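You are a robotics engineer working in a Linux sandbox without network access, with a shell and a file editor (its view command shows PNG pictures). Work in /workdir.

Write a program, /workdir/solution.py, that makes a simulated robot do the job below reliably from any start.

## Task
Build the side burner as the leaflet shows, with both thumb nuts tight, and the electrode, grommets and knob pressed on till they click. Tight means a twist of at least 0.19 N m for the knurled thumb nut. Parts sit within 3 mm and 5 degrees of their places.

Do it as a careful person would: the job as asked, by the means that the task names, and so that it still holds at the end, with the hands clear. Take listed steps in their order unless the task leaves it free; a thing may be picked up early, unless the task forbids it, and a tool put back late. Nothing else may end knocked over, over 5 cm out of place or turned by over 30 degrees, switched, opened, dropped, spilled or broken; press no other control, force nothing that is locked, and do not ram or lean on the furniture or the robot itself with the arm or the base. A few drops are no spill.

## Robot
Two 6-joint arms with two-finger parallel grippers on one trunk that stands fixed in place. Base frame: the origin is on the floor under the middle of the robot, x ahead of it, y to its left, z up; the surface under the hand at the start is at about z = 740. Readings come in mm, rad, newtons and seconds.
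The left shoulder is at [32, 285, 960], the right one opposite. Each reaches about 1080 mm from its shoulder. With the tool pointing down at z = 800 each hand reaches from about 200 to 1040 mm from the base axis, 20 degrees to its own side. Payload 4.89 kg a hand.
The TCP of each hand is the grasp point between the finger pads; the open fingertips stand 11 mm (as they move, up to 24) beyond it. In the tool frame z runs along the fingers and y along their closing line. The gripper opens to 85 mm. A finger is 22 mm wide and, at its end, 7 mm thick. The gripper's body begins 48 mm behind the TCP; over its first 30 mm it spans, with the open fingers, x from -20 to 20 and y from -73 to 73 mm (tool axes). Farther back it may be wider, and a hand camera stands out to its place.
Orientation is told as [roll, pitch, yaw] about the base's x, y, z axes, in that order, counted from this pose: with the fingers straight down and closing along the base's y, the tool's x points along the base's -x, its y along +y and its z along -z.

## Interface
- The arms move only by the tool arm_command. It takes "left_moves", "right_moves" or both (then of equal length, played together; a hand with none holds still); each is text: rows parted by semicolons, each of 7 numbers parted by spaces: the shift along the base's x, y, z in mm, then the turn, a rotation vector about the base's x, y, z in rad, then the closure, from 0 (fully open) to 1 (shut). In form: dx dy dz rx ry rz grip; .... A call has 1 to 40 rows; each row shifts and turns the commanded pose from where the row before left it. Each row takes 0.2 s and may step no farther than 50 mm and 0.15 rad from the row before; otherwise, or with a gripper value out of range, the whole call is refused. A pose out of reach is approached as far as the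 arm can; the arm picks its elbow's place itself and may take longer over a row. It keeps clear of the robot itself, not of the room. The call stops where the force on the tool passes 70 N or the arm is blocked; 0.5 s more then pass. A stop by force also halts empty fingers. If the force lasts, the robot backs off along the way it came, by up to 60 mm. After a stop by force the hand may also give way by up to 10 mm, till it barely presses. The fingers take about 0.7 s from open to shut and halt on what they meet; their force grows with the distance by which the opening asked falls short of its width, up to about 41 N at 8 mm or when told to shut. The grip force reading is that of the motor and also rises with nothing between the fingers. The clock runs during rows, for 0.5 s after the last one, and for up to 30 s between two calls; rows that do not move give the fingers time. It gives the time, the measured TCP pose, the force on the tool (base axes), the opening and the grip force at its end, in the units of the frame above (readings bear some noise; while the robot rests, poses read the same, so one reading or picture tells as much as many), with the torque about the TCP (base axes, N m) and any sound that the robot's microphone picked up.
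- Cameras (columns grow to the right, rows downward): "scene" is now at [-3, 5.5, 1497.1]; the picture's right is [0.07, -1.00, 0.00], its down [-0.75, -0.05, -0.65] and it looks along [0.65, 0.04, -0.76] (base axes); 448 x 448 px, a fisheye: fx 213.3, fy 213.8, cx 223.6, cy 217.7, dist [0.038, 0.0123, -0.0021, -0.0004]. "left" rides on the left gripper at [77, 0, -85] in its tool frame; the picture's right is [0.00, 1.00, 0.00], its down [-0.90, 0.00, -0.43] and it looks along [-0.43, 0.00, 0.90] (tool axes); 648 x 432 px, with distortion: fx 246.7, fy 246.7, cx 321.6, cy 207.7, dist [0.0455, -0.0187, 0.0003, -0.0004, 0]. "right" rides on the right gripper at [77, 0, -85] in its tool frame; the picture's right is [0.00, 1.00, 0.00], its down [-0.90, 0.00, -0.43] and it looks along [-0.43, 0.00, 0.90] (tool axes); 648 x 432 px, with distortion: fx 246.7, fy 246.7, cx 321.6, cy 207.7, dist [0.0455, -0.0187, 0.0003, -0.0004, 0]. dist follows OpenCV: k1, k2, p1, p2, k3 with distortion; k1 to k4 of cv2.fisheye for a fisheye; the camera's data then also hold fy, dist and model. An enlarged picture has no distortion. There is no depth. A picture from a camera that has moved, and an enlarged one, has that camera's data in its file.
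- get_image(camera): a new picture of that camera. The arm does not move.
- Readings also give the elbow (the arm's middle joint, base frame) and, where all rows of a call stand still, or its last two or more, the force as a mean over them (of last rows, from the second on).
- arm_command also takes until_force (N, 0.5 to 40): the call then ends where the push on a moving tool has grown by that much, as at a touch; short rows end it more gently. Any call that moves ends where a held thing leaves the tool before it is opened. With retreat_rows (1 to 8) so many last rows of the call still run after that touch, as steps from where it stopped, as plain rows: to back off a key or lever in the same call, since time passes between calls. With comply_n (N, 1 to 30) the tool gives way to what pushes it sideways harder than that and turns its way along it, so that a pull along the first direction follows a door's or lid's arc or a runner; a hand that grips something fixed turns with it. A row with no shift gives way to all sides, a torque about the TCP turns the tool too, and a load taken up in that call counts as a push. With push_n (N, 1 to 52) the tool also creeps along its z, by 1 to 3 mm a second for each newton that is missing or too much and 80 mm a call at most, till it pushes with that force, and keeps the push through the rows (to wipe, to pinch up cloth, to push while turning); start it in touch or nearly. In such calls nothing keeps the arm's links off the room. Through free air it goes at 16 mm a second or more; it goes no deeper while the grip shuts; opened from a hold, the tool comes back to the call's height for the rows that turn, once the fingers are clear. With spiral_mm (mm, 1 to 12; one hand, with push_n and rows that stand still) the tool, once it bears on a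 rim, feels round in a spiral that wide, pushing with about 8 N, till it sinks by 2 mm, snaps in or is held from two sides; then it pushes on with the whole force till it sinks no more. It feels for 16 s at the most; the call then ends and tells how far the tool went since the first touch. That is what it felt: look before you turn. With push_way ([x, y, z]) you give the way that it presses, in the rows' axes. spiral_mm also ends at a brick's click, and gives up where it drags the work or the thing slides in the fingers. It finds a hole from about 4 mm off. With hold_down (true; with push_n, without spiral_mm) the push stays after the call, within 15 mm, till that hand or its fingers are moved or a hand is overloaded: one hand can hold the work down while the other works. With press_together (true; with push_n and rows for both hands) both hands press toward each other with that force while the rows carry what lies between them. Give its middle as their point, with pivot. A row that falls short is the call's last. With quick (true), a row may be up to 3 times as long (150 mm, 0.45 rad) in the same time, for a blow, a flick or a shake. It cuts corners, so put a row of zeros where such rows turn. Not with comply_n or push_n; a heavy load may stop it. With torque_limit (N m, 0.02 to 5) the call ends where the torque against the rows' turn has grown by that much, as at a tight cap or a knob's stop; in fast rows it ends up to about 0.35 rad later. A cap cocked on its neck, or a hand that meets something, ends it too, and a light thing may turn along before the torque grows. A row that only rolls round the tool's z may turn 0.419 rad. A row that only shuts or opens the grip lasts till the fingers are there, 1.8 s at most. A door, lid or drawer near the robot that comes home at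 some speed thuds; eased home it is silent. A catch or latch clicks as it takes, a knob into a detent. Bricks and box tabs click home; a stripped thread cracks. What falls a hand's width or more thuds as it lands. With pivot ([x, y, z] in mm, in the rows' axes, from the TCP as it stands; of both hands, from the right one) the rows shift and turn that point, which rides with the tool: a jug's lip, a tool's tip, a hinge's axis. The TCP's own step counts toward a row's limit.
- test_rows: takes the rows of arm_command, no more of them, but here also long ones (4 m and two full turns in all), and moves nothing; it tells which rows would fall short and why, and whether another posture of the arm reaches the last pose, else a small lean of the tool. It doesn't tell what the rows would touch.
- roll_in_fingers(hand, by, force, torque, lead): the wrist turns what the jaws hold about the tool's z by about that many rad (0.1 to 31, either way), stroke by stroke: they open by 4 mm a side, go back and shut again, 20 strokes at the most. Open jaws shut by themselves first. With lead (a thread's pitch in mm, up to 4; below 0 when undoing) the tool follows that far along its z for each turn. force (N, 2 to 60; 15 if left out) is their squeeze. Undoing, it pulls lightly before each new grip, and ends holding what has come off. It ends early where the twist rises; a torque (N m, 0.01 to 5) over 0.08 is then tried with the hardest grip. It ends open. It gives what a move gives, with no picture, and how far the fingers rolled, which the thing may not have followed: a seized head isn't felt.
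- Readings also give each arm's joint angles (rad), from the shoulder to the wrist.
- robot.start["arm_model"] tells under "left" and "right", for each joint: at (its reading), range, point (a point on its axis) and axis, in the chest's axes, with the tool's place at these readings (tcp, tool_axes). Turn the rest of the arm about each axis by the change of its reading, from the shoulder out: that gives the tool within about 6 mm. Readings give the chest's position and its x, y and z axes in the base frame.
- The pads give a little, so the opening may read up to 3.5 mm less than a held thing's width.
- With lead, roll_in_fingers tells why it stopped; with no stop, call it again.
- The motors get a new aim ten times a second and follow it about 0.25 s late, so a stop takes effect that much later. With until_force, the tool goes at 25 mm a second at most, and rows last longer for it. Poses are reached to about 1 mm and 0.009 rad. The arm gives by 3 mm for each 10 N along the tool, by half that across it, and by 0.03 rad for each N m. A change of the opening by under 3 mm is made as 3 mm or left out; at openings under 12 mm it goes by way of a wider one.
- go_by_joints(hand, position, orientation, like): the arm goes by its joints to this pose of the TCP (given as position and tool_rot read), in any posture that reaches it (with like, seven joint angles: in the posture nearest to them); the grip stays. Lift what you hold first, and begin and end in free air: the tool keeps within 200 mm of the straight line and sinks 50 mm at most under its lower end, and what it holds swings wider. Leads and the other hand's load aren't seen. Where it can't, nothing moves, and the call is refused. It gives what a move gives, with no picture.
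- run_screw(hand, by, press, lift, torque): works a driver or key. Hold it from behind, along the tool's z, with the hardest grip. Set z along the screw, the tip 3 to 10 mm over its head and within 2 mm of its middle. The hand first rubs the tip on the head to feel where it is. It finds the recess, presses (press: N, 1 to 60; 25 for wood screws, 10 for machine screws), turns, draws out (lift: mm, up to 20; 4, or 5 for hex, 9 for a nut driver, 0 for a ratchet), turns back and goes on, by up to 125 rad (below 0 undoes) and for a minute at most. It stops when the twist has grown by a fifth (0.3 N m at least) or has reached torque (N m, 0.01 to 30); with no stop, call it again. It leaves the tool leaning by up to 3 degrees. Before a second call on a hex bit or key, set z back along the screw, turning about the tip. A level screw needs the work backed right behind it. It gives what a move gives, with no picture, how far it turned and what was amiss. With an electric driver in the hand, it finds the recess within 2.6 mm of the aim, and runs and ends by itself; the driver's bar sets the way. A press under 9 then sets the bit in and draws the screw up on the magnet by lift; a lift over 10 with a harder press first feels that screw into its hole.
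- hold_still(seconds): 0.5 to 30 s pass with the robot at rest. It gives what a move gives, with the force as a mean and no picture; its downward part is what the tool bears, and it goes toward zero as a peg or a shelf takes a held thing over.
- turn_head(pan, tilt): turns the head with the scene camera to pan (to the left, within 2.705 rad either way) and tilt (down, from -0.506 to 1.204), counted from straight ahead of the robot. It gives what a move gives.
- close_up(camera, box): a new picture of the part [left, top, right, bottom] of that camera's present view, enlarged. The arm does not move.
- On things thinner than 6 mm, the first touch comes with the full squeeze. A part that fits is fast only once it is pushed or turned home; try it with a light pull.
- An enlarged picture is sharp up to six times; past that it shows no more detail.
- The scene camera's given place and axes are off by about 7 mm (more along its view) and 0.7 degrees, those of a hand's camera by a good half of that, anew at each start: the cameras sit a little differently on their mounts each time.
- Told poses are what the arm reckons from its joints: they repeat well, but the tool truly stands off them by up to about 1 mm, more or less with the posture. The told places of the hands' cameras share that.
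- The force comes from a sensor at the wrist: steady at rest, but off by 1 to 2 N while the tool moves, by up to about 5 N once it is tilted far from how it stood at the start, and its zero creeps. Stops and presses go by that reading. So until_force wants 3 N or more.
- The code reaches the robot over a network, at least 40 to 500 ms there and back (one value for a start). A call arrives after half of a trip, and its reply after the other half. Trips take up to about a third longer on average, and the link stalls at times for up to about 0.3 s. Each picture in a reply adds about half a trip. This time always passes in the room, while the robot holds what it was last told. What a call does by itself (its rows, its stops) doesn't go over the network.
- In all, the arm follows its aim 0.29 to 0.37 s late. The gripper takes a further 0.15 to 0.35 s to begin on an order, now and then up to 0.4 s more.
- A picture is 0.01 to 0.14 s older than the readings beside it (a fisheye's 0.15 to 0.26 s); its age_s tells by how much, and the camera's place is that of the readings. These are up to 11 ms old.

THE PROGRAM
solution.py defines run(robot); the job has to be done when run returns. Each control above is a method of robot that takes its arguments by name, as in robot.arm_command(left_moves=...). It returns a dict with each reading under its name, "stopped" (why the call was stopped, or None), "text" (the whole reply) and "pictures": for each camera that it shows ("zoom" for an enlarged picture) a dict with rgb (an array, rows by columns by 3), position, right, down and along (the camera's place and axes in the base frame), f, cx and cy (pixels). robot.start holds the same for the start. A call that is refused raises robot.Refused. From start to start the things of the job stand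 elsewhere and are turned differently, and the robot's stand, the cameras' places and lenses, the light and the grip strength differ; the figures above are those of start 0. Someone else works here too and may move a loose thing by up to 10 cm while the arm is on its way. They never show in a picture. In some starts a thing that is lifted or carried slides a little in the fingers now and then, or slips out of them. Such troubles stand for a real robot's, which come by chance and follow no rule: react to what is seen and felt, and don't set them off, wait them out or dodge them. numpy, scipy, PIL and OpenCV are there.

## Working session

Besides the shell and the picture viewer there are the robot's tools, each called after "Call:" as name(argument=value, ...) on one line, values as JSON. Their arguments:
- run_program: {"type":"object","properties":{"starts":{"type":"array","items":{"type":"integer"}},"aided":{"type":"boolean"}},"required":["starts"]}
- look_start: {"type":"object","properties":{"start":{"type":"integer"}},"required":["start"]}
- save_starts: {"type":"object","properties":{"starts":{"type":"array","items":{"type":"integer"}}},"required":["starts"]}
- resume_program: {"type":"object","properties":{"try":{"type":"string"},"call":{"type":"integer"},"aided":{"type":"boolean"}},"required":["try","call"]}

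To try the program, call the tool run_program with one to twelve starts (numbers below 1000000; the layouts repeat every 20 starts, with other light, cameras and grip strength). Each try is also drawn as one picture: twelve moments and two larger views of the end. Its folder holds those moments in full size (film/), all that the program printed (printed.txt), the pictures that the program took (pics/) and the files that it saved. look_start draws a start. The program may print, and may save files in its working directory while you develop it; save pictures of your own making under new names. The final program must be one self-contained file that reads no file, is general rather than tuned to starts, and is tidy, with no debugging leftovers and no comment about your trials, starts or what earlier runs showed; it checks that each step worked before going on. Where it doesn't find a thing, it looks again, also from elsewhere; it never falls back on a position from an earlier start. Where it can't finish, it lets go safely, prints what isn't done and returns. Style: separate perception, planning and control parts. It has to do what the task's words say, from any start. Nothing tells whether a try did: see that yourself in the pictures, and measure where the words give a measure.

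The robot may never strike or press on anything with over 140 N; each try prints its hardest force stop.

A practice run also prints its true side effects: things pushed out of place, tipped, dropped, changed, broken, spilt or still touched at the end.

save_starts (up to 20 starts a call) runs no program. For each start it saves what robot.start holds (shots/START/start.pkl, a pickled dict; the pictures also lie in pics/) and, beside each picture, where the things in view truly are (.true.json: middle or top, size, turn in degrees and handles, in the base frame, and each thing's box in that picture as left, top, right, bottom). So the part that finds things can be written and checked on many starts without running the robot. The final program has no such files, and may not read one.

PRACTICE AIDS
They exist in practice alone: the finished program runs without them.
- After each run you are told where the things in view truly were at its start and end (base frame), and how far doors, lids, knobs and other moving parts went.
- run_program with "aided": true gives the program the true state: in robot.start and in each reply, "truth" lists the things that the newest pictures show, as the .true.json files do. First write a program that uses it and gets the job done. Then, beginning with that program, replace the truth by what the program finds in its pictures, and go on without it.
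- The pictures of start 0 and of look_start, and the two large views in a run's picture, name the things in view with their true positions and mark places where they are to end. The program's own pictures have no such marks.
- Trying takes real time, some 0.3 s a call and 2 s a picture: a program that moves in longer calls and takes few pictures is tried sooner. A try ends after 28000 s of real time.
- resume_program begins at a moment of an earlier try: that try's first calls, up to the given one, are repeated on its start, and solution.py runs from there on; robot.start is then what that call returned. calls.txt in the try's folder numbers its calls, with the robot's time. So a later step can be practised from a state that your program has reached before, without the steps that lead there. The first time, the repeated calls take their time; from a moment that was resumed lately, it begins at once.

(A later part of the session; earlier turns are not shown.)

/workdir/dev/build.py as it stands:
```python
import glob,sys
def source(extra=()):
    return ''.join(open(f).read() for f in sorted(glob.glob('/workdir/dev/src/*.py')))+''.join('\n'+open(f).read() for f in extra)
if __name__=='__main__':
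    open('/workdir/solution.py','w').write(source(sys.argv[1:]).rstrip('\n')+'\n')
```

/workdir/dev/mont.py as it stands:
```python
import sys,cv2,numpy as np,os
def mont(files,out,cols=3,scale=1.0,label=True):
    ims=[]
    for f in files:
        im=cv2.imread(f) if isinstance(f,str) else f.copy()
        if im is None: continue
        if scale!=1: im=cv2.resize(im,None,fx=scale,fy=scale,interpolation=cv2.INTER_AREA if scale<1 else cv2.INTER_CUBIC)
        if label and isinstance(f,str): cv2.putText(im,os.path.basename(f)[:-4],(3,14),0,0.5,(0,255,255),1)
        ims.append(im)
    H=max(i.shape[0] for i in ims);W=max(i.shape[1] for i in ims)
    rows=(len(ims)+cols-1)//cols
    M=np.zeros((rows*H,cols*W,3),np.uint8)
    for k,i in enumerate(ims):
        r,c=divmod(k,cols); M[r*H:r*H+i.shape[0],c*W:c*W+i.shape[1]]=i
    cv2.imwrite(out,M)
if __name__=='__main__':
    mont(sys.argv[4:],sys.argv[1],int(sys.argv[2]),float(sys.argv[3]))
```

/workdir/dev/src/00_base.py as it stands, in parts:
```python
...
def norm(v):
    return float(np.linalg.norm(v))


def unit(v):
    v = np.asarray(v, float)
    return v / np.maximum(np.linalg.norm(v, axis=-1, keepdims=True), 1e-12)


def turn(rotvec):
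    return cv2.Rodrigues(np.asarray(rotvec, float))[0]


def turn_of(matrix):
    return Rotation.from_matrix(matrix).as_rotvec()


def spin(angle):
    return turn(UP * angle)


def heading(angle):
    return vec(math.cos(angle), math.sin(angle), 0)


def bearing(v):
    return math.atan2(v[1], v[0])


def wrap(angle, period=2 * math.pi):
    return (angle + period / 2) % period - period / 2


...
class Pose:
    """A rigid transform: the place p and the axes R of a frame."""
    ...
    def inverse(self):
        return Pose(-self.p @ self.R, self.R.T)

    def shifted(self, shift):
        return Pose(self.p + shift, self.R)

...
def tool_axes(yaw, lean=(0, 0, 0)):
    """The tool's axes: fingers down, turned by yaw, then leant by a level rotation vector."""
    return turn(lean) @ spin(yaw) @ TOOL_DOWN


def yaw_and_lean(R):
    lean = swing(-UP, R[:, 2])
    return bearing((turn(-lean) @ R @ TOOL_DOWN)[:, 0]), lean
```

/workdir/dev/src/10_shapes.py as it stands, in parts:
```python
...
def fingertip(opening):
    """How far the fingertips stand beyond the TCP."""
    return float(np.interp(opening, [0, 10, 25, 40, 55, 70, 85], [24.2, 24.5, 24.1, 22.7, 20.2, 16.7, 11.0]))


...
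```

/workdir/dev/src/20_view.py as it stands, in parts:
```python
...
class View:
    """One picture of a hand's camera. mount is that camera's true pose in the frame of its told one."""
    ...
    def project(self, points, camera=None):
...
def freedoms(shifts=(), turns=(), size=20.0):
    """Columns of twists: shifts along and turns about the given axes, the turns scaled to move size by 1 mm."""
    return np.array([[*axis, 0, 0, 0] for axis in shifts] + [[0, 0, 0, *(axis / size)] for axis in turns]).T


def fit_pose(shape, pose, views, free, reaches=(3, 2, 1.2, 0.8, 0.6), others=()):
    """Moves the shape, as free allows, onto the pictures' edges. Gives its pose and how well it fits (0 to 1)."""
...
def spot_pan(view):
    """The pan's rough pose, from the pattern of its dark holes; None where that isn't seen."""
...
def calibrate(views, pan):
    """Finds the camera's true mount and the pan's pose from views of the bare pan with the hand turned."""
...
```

View /workdir/pics/m.png

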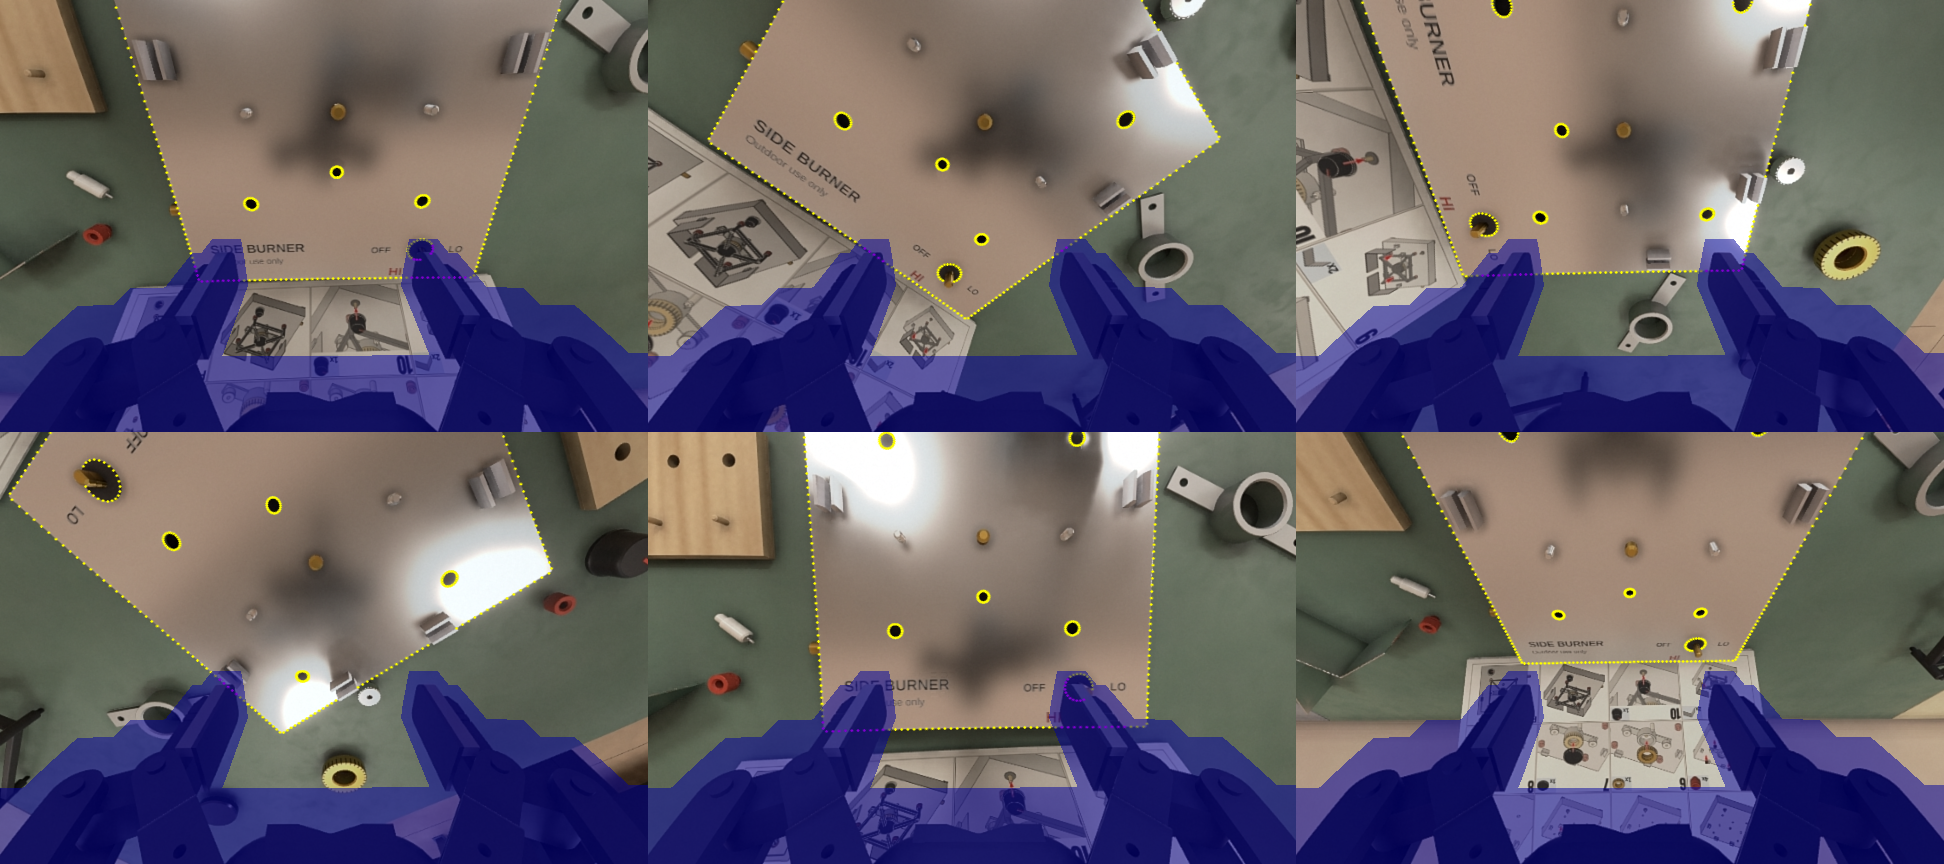

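```bash
cd /workdir/dev/src && cat > 50_arm.py <<'EOF'

# ======================================================================================
# Planning
# ======================================================================================

class Arm:
    """One arm's kinematics, in the posture family that it starts in."""

    def __init__(self, model, chest):
        moving = [k for k, axis in enumerate(model["axis"]) if norm(axis) > 0.5]
        self.rest = np.array(model["at"])[moving]
        self.limits = np.array(model["range"])[moving]
        self.points = chest(np.array(model["point"])[moving])
        self.axes = unit(np.array(model["axis"])[moving] @ chest.R.T)
        self.tool = chest @ Pose(model["tcp"], np.array(model["tool_axes"]).T)

    def forward(self, joints):
        """The tool's pose, and each joint's point and axis."""
        moved, points, axes = Pose(), [], []
        for point, axis, angle in zip(self.points, self.axes, joints - self.rest):
            points.append(moved(point))
            axes.append(moved.R @ axis)
            R = turn(axis * angle)
            moved = moved @ Pose(point - R @ point, R)
        return moved @ self.tool, np.array(points), np.array(axes)

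    def joints_for(self, pose, margin=0.06):
        """The joint angles that reach the pose with some room left at every joint, or None."""
        joints = self.rest.copy()
        slew = wrap(bearing(pose.p - self.points[0]) - bearing(self.tool.p - self.points[0]))
        joints[0] += slew * self.axes[0, 2]
        joints[5] += (yaw_and_lean(pose.R)[0] - yaw_and_lean(self.tool.R)[0] - slew) * self.axes[5, 2]
        for _ in range(25):
            tool, points, axes = self.forward(joints)
            error = np.r_[(pose.p - tool.p) / 300, turn_of(pose.R @ tool.R.T)]
            if norm(error) < 5e-4:
                joints[5] = wrap(joints[5])
                free = np.minimum(joints - self.limits[:, 0], self.limits[:, 1] - joints)
                upright_wrist = abs(math.sin(joints[4])) > 0.35
                return joints if free.min() > margin and free[2] > 0.2 and upright_wrist else None
            slopes = np.c_[np.cross(axes, tool.p - points) / 300, axes].T
            step = np.linalg.solve(slopes.T @ slopes + 1e-3 * np.eye(6), slopes.T @ error)
            joints += step * min(1, 0.5 / np.abs(step).max())
        return None

    def unwound_yaw(self, pose):
        """The tool's yaw, counted on so that a steady change between two poses stays in the wrist's range."""
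        yaw = yaw_and_lean(pose.R)[0]
        joints = self.joints_for(pose, -0.2)
        if joints is None:
            return yaw
        rough = yaw_and_lean(self.tool.R)[0] + ((joints - self.rest) * self.axes[:, 2])[[0, 5]].sum()
        return rough + wrap(yaw - rough)

    def path(self, start, end, step=45.0, turn_step=0.13):
        """Poses along the straight line from start to end, easing in and out."""
        yaws = vec(self.unwound_yaw(start), self.unwound_yaw(end))
        if norm(turn_of(end.R @ start.R.T)) < 0.3 and abs(yaws[1] - yaws[0]) > 4 and norm(end.p - start.p) < 20:
            yaws[1] = yaws[0] + wrap(yaws[1] - yaws[0])
        leans = [yaw_and_lean(pose.R)[1] for pose in (start, end)]
        length = max(norm(end.p - start.p) / step, (abs(yaws[1] - yaws[0]) + norm(leans[1] - leans[0])) / turn_step)
        count = max(1, math.ceil(length))
        speeds = np.r_[0.5, np.ones(count - 1), 0.5] if count > 1 else np.ones(1)
        return [Pose(start.p + part * (end.p - start.p),
                     tool_axes(yaws[0] + part * (yaws[1] - yaws[0]), leans[0] + part * (leans[1] - leans[0])))
                for part in np.cumsum(speeds) / speeds.sum()]

EOF
cat > 70_hand.py <<'EOF'

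# ======================================================================================
# Control
# ======================================================================================

class Hand:
    """One arm with its gripper and camera. Its pose is kept in the frame of its camera's told places."""

    def __init__(self, robot, side):
        start = robot.start
        self.robot, self.side, self.reply = robot, side, start
        self.arm = Arm(start["arm_model"][side], Pose(start["chest position"], np.array(start["chest axes"]).T))
        self.mount = Pose()
        self.asked_opening = FULL_OPENING
        self.first_view = View(start["pictures"][side], self.opening)
        self.pose = self.first_view.tool
        self.offset = self.pose.p - self.reading("position")

    def reading(self, name):
        return np.array(self.reply[f"{self.side}_{name}"], float)

    @property
    def opening(self):
        return float(self.reading("gripper_width"))

    @property
    def measured(self):
        axes = Rotation.from_euler("xyz", self.reading("tool_rot")).as_matrix() @ TOOL_DOWN
        return Pose(self.reading("position") + self.offset, axes)

    def follow(self, poses, **options):
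        """Moves through the poses, one row each. Tells why it stopped, or None."""
        closure = min(1.0, max(0.0, 1 - self.asked_opening / FULL_OPENING))
        for first in range(0, len(poses), 40):
            rows = []
            for pose in poses[first:first + 40]:
                rows.append(" ".join(f"{x:.5f}" for x in (*(pose.p - self.pose.p),
                                                          *turn_of(pose.R @ self.pose.R.T), closure)))
                self.pose = pose
            self.reply = self.robot.arm_command(**{f"{self.side}_moves": ";".join(rows)}, **options)
            if self.reply["stopped"] or "push_n" in options or "comply_n" in options:
                self.pose = self.measured
            if self.reply["stopped"]:
                return self.reply["stopped"]
        return None

    def move(self, *targets, speed=225.0, **options):
        poses = []
        for start, end in zip((self.pose, *targets), targets):
            poses += self.arm.path(start, end, speed * 0.2)
        return self.follow(poses, **options)

    def shift(self, shift, **options):
        return self.move(self.pose.shifted(shift), **options)

    def stay(self, rows=1, **options):
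        return self.follow([self.pose] * rows, **options)

    def set_opening(self, opening):
        self.asked_opening = opening
        self.stay()

    def look(self, points=None, border=4.0):
        """A picture; with points, an enlarged one of them."""
        if points is None:
            picture = self.robot.get_image(camera=self.side)["pictures"][self.side]
        else:
            whole = self.first_view
            camera = self.pose @ Pose(CAMERA_PLACE, CAMERA_AXES) @ self.mount
            pixels = whole.project(points, camera)
            pad = border * whole.focal[0] / norm(np.mean(points, 0) - camera.p)
            low, high = pixels.min(0) - pad, pixels.max(0) + pad
            half = whole.size / 2 * np.clip(((high - low) / whole.size).max(), 1 / 6, 1)
            middle = np.clip((low + high) / 2, half, whole.size - half)
            box = [int(round(x)) for x in (*(middle - half), *(middle + half))]
            picture = self.robot.close_up(camera=self.side, box=box)["pictures"]["zoom"]
        view = View(picture, self.opening, self.mount)
        self.pose = view.tool
        self.offset = 0.5 * (self.offset + self.pose.p - self.reading("position"))
        return view

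EOF
cd ..; cat > xl2.py <<'EOF'
import pickle
LOG=[]
def show(h,tag=''):
    st=h.reply
    extra=[l for l in st['text'].split('\n') if not l.startswith(('left_','right_','chest','head','time_s','left joints','right joints'))]
    print(tag,h.side,st['time_s'],h.measured.p.round(1),st[h.side+'_tool_rot'],'F',st[h.side+'_ft_force'],'T',st[h.side+'_torque'],'w',h.opening,st[h.side+'_grasp_force'],extra,flush=True)
def truth(h,name):
    return [t for t in h.reply['truth'] if t['name'].endswith(name)]
def snap(h,tag,points=None,border=4):
    v=h.look(points,border)
    pic=dict(rgb=v.rgb,position=v.told.p,right=v.told.R[:,0],down=v.told.R[:,1],along=v.told.R[:,2],f=v.focal[0],fy=v.focal[1],cx=v.middle[0]+.5,cy=v.middle[1]+.5,dist=v.distortion)
    LOG.append((tag,h.side,pic,h.opening,h.mount.p,h.mount.R)); return v
def savelog(): pickle.dump(LOG,open('log.pkl','wb'))
def over(h,pose,z=900):
    zz=max(z,pose.p[2])
    h.move(Pose([*h.pose.p[:2],max(zz,h.pose.p[2])],h.pose.R),Pose([*pose.p[:2],zz],pose.R),pose)
def camat(p,R): return Pose(np.array(p)-R@CAMERA_PLACE,R)
EOF
cat > e6.py <<'EOF'
def calib(h,pan):
    views=[]; mid=pan(vec(0,-20,0))
    for yaw,pitch,back,up in [(0,0,50,270),(-1.57,0,30,200),(1.57,0,30,200),(0,-0.4,120,150),(2.5,0,50,270),(0,0,0,140)]:
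        tgt=camat(mid-heading(yaw)*back+UP*up,tool_axes(yaw,spin(yaw)@EY*pitch))
        over(h,tgt,880); want=h.pose; views.append(snap(h,'cal'))
        print('track',(h.pose.p-want.p).round(2),(turn_of(h.pose.R@want.R.T)*1000).round(1))
    h.mount,pan,s=calibrate(views,pan); print('mount',h.mount.p,turn_of(h.mount.R),pan.p,pan.yaw,s)
    return pan
def run(robot):
    L,R=Hand(robot,'left'),Hand(robot,'right')
    T={n:truth(L,n) for n in ['ring','cap','base','support','grommet','nut','knob','electrode','guard']}
    pan=spot_pan(L.first_view)
    panL=calib(L,pan)
    over(L,Pose([500,450,950],tool_axes(0)))
    panR=calib(R,pan)
    over(R,Pose([500,-400,950],tool_axes(0)))
    savelog()
    h=L; pan=panL
    c=vec(*T['base'][0]['centre'][:2],740); yaw=math.radians(T['base'][0]['yaw']+180)
    over(h,camat(c+UP*190,tool_axes(yaw)),880)
    P=Pose(c,spin(yaw)); v=snap(h,'base',P(BASE.skin),8); P,s=fit_pose(BASE,P,[v],freedoms((EX,EY),(UP,),50)); print('base',P.p,P.yaw,s)
    h.asked_opening=75; g=Pose(P.p+UP*(6+fingertip(54)),tool_axes(P.yaw)); h.move(g.shifted(UP*50),g); h.set_opening(0); show(h,'grip')
    inh=h.pose.inverse()@P
    tgt=Pose(pan.p,spin(pan.yaw))@inh.inverse()
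    over(h,tgt.shifted(UP*20),880)
    v=snap(h,'base_in',(h.pose@inh)(BASE.skin),8)
    Q,s=fit_pose(BASE,h.pose@inh,[v],freedoms(np.eye(3),np.eye(3),50)); d=(h.pose@inh).inverse()@Q; print('inhand',d.p,turn_of(d.R),s)
    h.move(tgt.shifted(UP*15)); h.move(tgt.shifted(UP*-2),speed=10,until_force=5); show(h,'down'); print(tgt.p)
    h.set_opening(70); h.shift(UP*70); v=snap(h,'base_on',pan(BASE.skin),8); Q,s=fit_pose(BASE,pan,[v],freedoms(np.eye(3),np.eye(3),50)); d=pan.inverse()@Q; print('placed',d.p,turn_of(d.R),s)
    for k,(h,pan) in enumerate([(L,panL),(R,panR)]):
        if k==1: over(L,Pose([500,450,950],tool_axes(0)))
        c=vec(*T['nut'][k]['centre'][:2],740)
        h.asked_opening=45
        over(h,camat(c+UP*190,tool_axes(0)),880)
        P=Pose(c); v=snap(h,'nut',P(NUT.skin),8); P,s=fit_pose(NUT,P,[v],freedoms((EX,EY))); print('nut',P.p,s)
        g=Pose(P.p+UP*(3+fingertip(25)),tool_axes(0)); h.move(g.shifted(UP*50),g); h.set_opening(0); show(h,'grip')
        inh=h.pose.inverse()@P
        tgt=Pose(pan(STUDS[1-k]+UP*12))@inh.inverse()
        tgt=tgt.shifted(vec(1.5*k,0,0))
        over(h,tgt.shifted(UP*10),880)
        v=snap(h,'nut_in',(h.pose@inh)(NUT.skin),8)
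        Q,s=fit_pose(NUT,h.pose@inh,[v],freedoms(np.eye(3),(EX,EY),12)); d=(h.pose@inh).inverse()@Q; print('inhand',d.p,turn_of(d.R),s)
        h.move(tgt.shifted(UP*3)); h.move(tgt.shifted(UP*-9),speed=5,until_force=4); show(h,'down'); print(tgt.p)
        if k==1: h.stay(2,push_n=8,spiral_mm=4); show(h,'spiral')
        for i in range(3):
            h.reply=robot.roll_in_fingers(hand=h.side,by=31,lead=1.0,torque=0.3); h.pose=h.measured; h.asked_opening=h.opening; show(h,'roll')
            v=snap(h,'nut_roll',Pose(pan(STUDS[1-k]+UP*8))(NUT.skin),8)
            if 'twist' in h.reply['text']: break
        h.shift(UP*70); v=snap(h,'nut_on',Pose(pan(STUDS[1-k]+UP*4))(NUT.skin),8); print(truth(h,'nut'))
    savelog()
EOF
python3 build.py xl2.py e6.py
```

```text
(no output)
```

Call:
run_program(starts=[0], aided=true)

```text
start 0: the program ran to its end; ended at 332 s after 71 calls; force stops 0; side effects: none; picture: runs/010_start0/film.png
truly, at the start (base frame, mm): side burner pan middle [729.0, 100.0, 773.0], turned 91.0 degrees; burner base middle [671.0, 352.0, 751.0], turned -115.0 degrees; brass flame ring middle [464.0, 248.0, 749.0], turned 9.0 degrees; burner cap middle [509.0, 440.0, 747.0], turned -65.0 degrees; pan support middle [800.0, 562.0, 767.0], turned 111.0 degrees; wind guard middle [815.0, -229.0, 767.0], turned -151.0 degrees; wind guard middle [916.0, -402.0, 767.0], turned -30.0 degrees; red grommet middle [541.0, -43.0, 749.0], turned -69.0 degrees; red grommet middle [830.0, -130.0, 749.0], turned -153.0 degrees; red grommet middle [448.0, -247.0, 749.0], turned 149.0 degrees; red grommet middle [560.0, -283.0, 749.0], turned 176.0 degrees; white electrode middle [781.0, -122.0, 746.0], turned -129.0 degrees;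 small black knob middle [553.0, -98.0, 753.0], turned 29.0 degrees; knurled thumb nut middle [554.0, 152.0, 747.0], turned -54.0 degrees; knurled thumb nut middle [744.0, -374.0, 747.0], turned -167.0 degrees; small parts board middle [659.0, -211.0, 753.0], turned -90.0 degrees
truly, at the end (base frame, mm): side burner pan middle [729.0, 100.0, 773.0], turned 91.0 degrees; burner base middle [677.0, 152.0, 801.0], turned -109.0 degrees; brass flame ring middle [464.0, 248.0, 749.0], turned 9.0 degrees; burner cap middle [509.0, 440.0, 747.0], turned -65.0 degrees; pan support middle [800.0, 562.0, 767.0], turned 111.0 degrees; wind guard middle [790.0, -287.0, 767.0], turned -129.0 degrees; red grommet middle [830.0, -130.0, 749.0], turned -153.0 degrees; white electrode middle [781.0, -122.0, 746.0], turned -129.0 degrees; small black knob middle [553.0, -98.0, 753.0], turned 29.0 degrees; knurled thumb nut middle [710.0, 47.0, 801.0], turned -166.0 degrees; leaflet middle [997.0, 90.0, 873.0], turned -87.0 degrees; small parts board middle [659.0, -211.0, 753.0], turned -90.0 degrees
708] [0.03292224 0.14246494 0.00089558] 0.612381161653452
down left 108.4 [708.4 169.2 839.4] [-0.003, -0.005, -0.007] F [0.4, -1.3, 2.0] T [0.02, -0.01, 0.0] w 24.4 40.5 ["stopped in row 4 (left hand): the force on the tool changed by as much as was asked; the commanded pose now lies on the row's line, as far along as the tool got"]
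[707.31823641 169.78745759 827.54390374]
roll left 129.1 [706.  170.2 835.7] [-0.001, 0.004, 0.346] F [0.2, 0.0, 0.1] T [0.02, 0.04, -0.01] w 0.0 32.7 ['fingers rolled: 2.793', 'strokes: 2', 'stopped: the grip shut on nothing']
roll left 132.0 [705.9 170.  835.8] [-0.001, 0.004, 0.348] F [0.1, -0.1, 0.4] T [0.0, 0.03, -0.01] w 0.0 33.1 ['fingers rolled: 0.0', 'strokes: 0', 'stopped: the jaws are shut, and hold nothing']
roll left 134.9 [705.8 170.1 835.9] [-0.001, 0.004, 0.346] F [0.1, 0.0, 0.0] T [-0.01, 0.02, -0.02] w 0.0 32.7 ['fingers rolled: 0.0', 'strokes: 0', 'stopped: the jaws are shut, and hold nothing']
[]
nut [ 744. -374.  740.] 0.0
grip right 149.2 [ 744.2 -374.2  767.7] [0.002, 0.004, 0.0] F [-0.7, -0.2, 0.3] T [0.05, -0.09, 0.02] w 24.4 41.0 []
inhand [ 2.1502233   0.23716603 -4.08579352] [ 0.02727932  0.0431838  -0.00064569] 0.66024222434991
down right 156.8 [711.5  47.  827.4] [0.002, 0.004, 0.0] F [-0.2, -0.6, 0.4] T [0.09, 0.01, 0.02] w 24.4 40.7 ["stopped in row 6 (right hand): the force on the tool changed by as much as was asked; the commanded pose now lies on the row's line, as far along as the tool got"]
[711.68531236  47.34591713 827.39819944]
spiral right 161.4 [711.3  47.  827.3] [0.004, -0.007, -0.007] F [0.1, 0.1, 0.7] T [0.11, 0.02, -0.01] w 23.9 41.5 ['the right tool went since the first touch: [-0.2, 0.0, -0.1]', 'stopped in row 2 (right hand): it sank and bears again, or is held from two sides; the commanded pose is now the measured one']
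roll right 227.3 [710.5  46.7 825.5] [0.002, 0.0, -2.101] F [0.3, -0.6, -0.1] T [0.08, 0.03, 0.01] w 36.3 0.1 ['fingers rolled: 17.802', 'strokes: 7']
roll right 291.5 [710.8  47.  824. ] [-0.007, -0.012, -2.101] F [0.5, -0.8, -0.5] T [0.12, 0.06, 0.0] w 36.3 0.0 ['fingers rolled: 15.708', 'strokes: 6']
roll right 329.0 [710.6  47.3 823.1] [0.002, 0.012, 0.906] F [-0.6, -0.9, 0.1] T [0.13, -0.11, 0.02] w 36.3 0.1 ['fingers rolled: 3.979', 'strokes: 4', 'stopped: the twist at the wrist rose to the torque asked for']
[{'name': 'knurled thumb nut', 'centre': [710.0, 47.0, 801.0], 'size': [25.0, 25.0, 15.0], 'yaw': -166.0, 'tilt': 0, 'foot_top_z': [794.0, 809.0]}]
```

```bash
cd /workdir/runs/010_start0; cat printed.txt | cut -c1-500;  python3 /workdir/dev/mont.py /workdir/pics/m.png 4 0.75 pics/*zoom.png
```

```text
track [ 0.37 -0.11 -0.26] [ 0.  -0.6  1.3]
track [ 0.24 -0.21 -0.47] [ 3.5  2.1 -3. ]
track [ 0.02 -0.79  0.23] [-0.9  0.7 -0.5]
track [-0.05 -0.28 -0.54] [-2.5 -0.6 -1.4]
track [ 0.64 -0.33 -0.14] [-1.   3.3  1. ]
track [ 0.02 -0.19 -0.82] [ 2.8 -3.6  2.4]
mount [-1.82374669 -0.98195113  1.32604151] [-0.00116538  0.00246451  0.00093673] [708.36653483 107.79632056 788.44390374] 1.5877051715613704 0.5802531492204263
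track [-0.    0.38 -0.73] [ 0.6 -0.9 -2.1]
track [-0.11  0.26  0.86] [4.4 3.9 4.8]
track [-0.29 -1.11  0.21] [ 0.1  2.2 -3.2]
track [0.14 1.74 0.07] [ 2.  -2.6  1.5]
track [ 1.03 -0.29 -0.22] [ 0.1 -5.3  1.8]
track [ 0.03 -1.06 -0.92] [-0.4 -3.7 -2.8]
mount [-3.28813032 -2.08855978 -5.54570494] [ 5.22836018e-03 -4.81499393e-03  3.03247078e-05] [709.2857588  109.339391   788.29819944] 1.5853057642549373 0.5910804712721912
base [670.51071289 350.56495001 740.        ] 1.1315277916287436 0.5393412963843369
grip left 83.0 [669.7 351.1 765.9] [0.0, 0.0, 1.133] F [-0.3, -0.2, 0.8] T [0.13, -0.07, -0.01] w 54.0 40.2 []
inhand [ 0.22137506  0.3347654  -1.93611678] [-0.00303681 -0.00366019 -0.00467357] 0.7322321224844871
down left 89.7 [703.8 144.7 875.8] [0.0, 0.033, 1.522] F [-0.3, 0.2, -0.7] T [-0.02, -0.05, -0.02] w 54.0 40.7 ["stopped in row 5 (left hand): the force on the tool changed by as much as was asked (hand on the other arm); the commanded pose now lies on the row's line, as far along as the tool got"]
[708.36653483 107.79632056 814.8105704 ]
placed [-0.27954487 -0.27889858  1.01324785] [-0.02364845 -0.06149353  0.01077955] 0.09144300464625317
nut [553.79013333 151.20110589 740.        ] 0.7439316189160523
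grip left 102.3 [554.5 151.4 767. ] [0.0, 0.002, 0.002] F [0.6, -0.2, 0.1] T [0.04, 0.09, 0.0] w 24.8 40.9 []
inhand [ 0.43501417  1.02958381 -1.69272708] [0.03292224 0.14246494 0.00089558] 0.612381161653452
down left 108.4 [708.4 169.2 839.4] [-0.003, -0.005, -0.007] F [0.4, -1.3, 2.0] T [0.02, -0.01, 0.0] w 24.4 40.5 ["stopped in row 4 (left hand): the force on the tool changed by as much as was asked; the commanded pose now lies on the row's line, as far along as the tool got"]
[707.31823641 169.78745759 827.54390374]
roll left 129.1 [706.  170.2 835.7] [-0.001, 0.004, 0.346] F [0.2, 0.0, 0.1] T [0.02, 0.04, -0.01] w 0.0 32.7 ['fingers rolled: 2.793', 'strokes: 2', 'stopped: the grip shut on nothing']
roll left 132.0 [705.9 170.  835.8] [-0.001, 0.004, 0.348] F [0.1, -0.1, 0.4] T [0.0, 0.03, -0.01] w 0.0 33.1 ['fingers rolled: 0.0', 'strokes: 0', 'stopped: the jaws are shut, and hold nothing']
roll left 134.9 [705.8 170.1 835.9] [-0.001, 0.004, 0.346] F [0.1, 0.0, 0.0] T [-0.01, 0.02, -0.02] w 0.0 32.7 ['fingers rolled: 0.0', 'strokes: 0', 'stopped: the jaws are shut, and hold nothing']
[]
nut [ 744. -374.  740.] 0.0
grip right 149.2 [ 744.2 -374.2  767.7] [0.002, 0.004, 0.0] F [-0.7, -0.2, 0.3] T [0.05, -0.09, 0.02] w 24.4 41.0 []
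inhand [ 2.1502233   0.23716603 -4.08579352] [ 0.02727932  0.0431838  -0.00064569] 0.66024222434991
down right 156.8 [711.5  47.  827.4] [0.002, 0.004, 0.0] F [-0.2, -0.6, 0.4] T [0.09, 0.01, 0.02] w 24.4 40.7 ["stopped in row 6 (right hand): the force on the tool changed by as much as was asked; the commanded pose now lies on the row's line, as far along as the tool got"]
[711.68531236  47.34591713 827.39819944]
spiral right 161.4 [711.3  47.  827.3] [0.004, -0.007, -0.007] F [0.1, 0.1, 0.7] T [0.11, 0.02, -0.01] w 23.9 41.5 ['the right tool went since the first touch: [-0.2, 0.0, -0.1]', 'stopped in row 2 (right hand): it sank and bears again, or is held from two sides; the commanded pose is now the measured one']
roll right 227.3 [710.5  46.7 825.5] [0.002, 0.0, -2.101] F [0.3, -0.6, -0.1] T [0.08, 0.03, 0.01] w 36.3 0.1 ['fingers rolled: 17.802', 'strokes: 7']
roll right 291.5 [710.8  47.  824. ] [-0.007, -0.012, -2.101] F [0.5, -0.8, -0.5] T [0.12, 0.06, 0.0] w 36.3 0.0 ['fingers rolled: 15.708', 'strokes: 6']
roll right 329.0 [710.6  47.3 823.1] [0.002, 0.012, 0.906] F [-0.6, -0.9, 0.1] T [0.13, -0.11, 0.02] w 36.3 0.1 ['fingers rolled: 3.979', 'strokes: 4', 'stopped: the twist at the wrist rose to the torque asked for']
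[{'name': 'knurled thumb nut', 'centre': [710.0, 47.0, 801.0], 'size': [25.0, 25.0, 15.0], 'yaw': -166.0, 'tilt': 0, 'foot_top_z': [794.0, 809.0]}]
```

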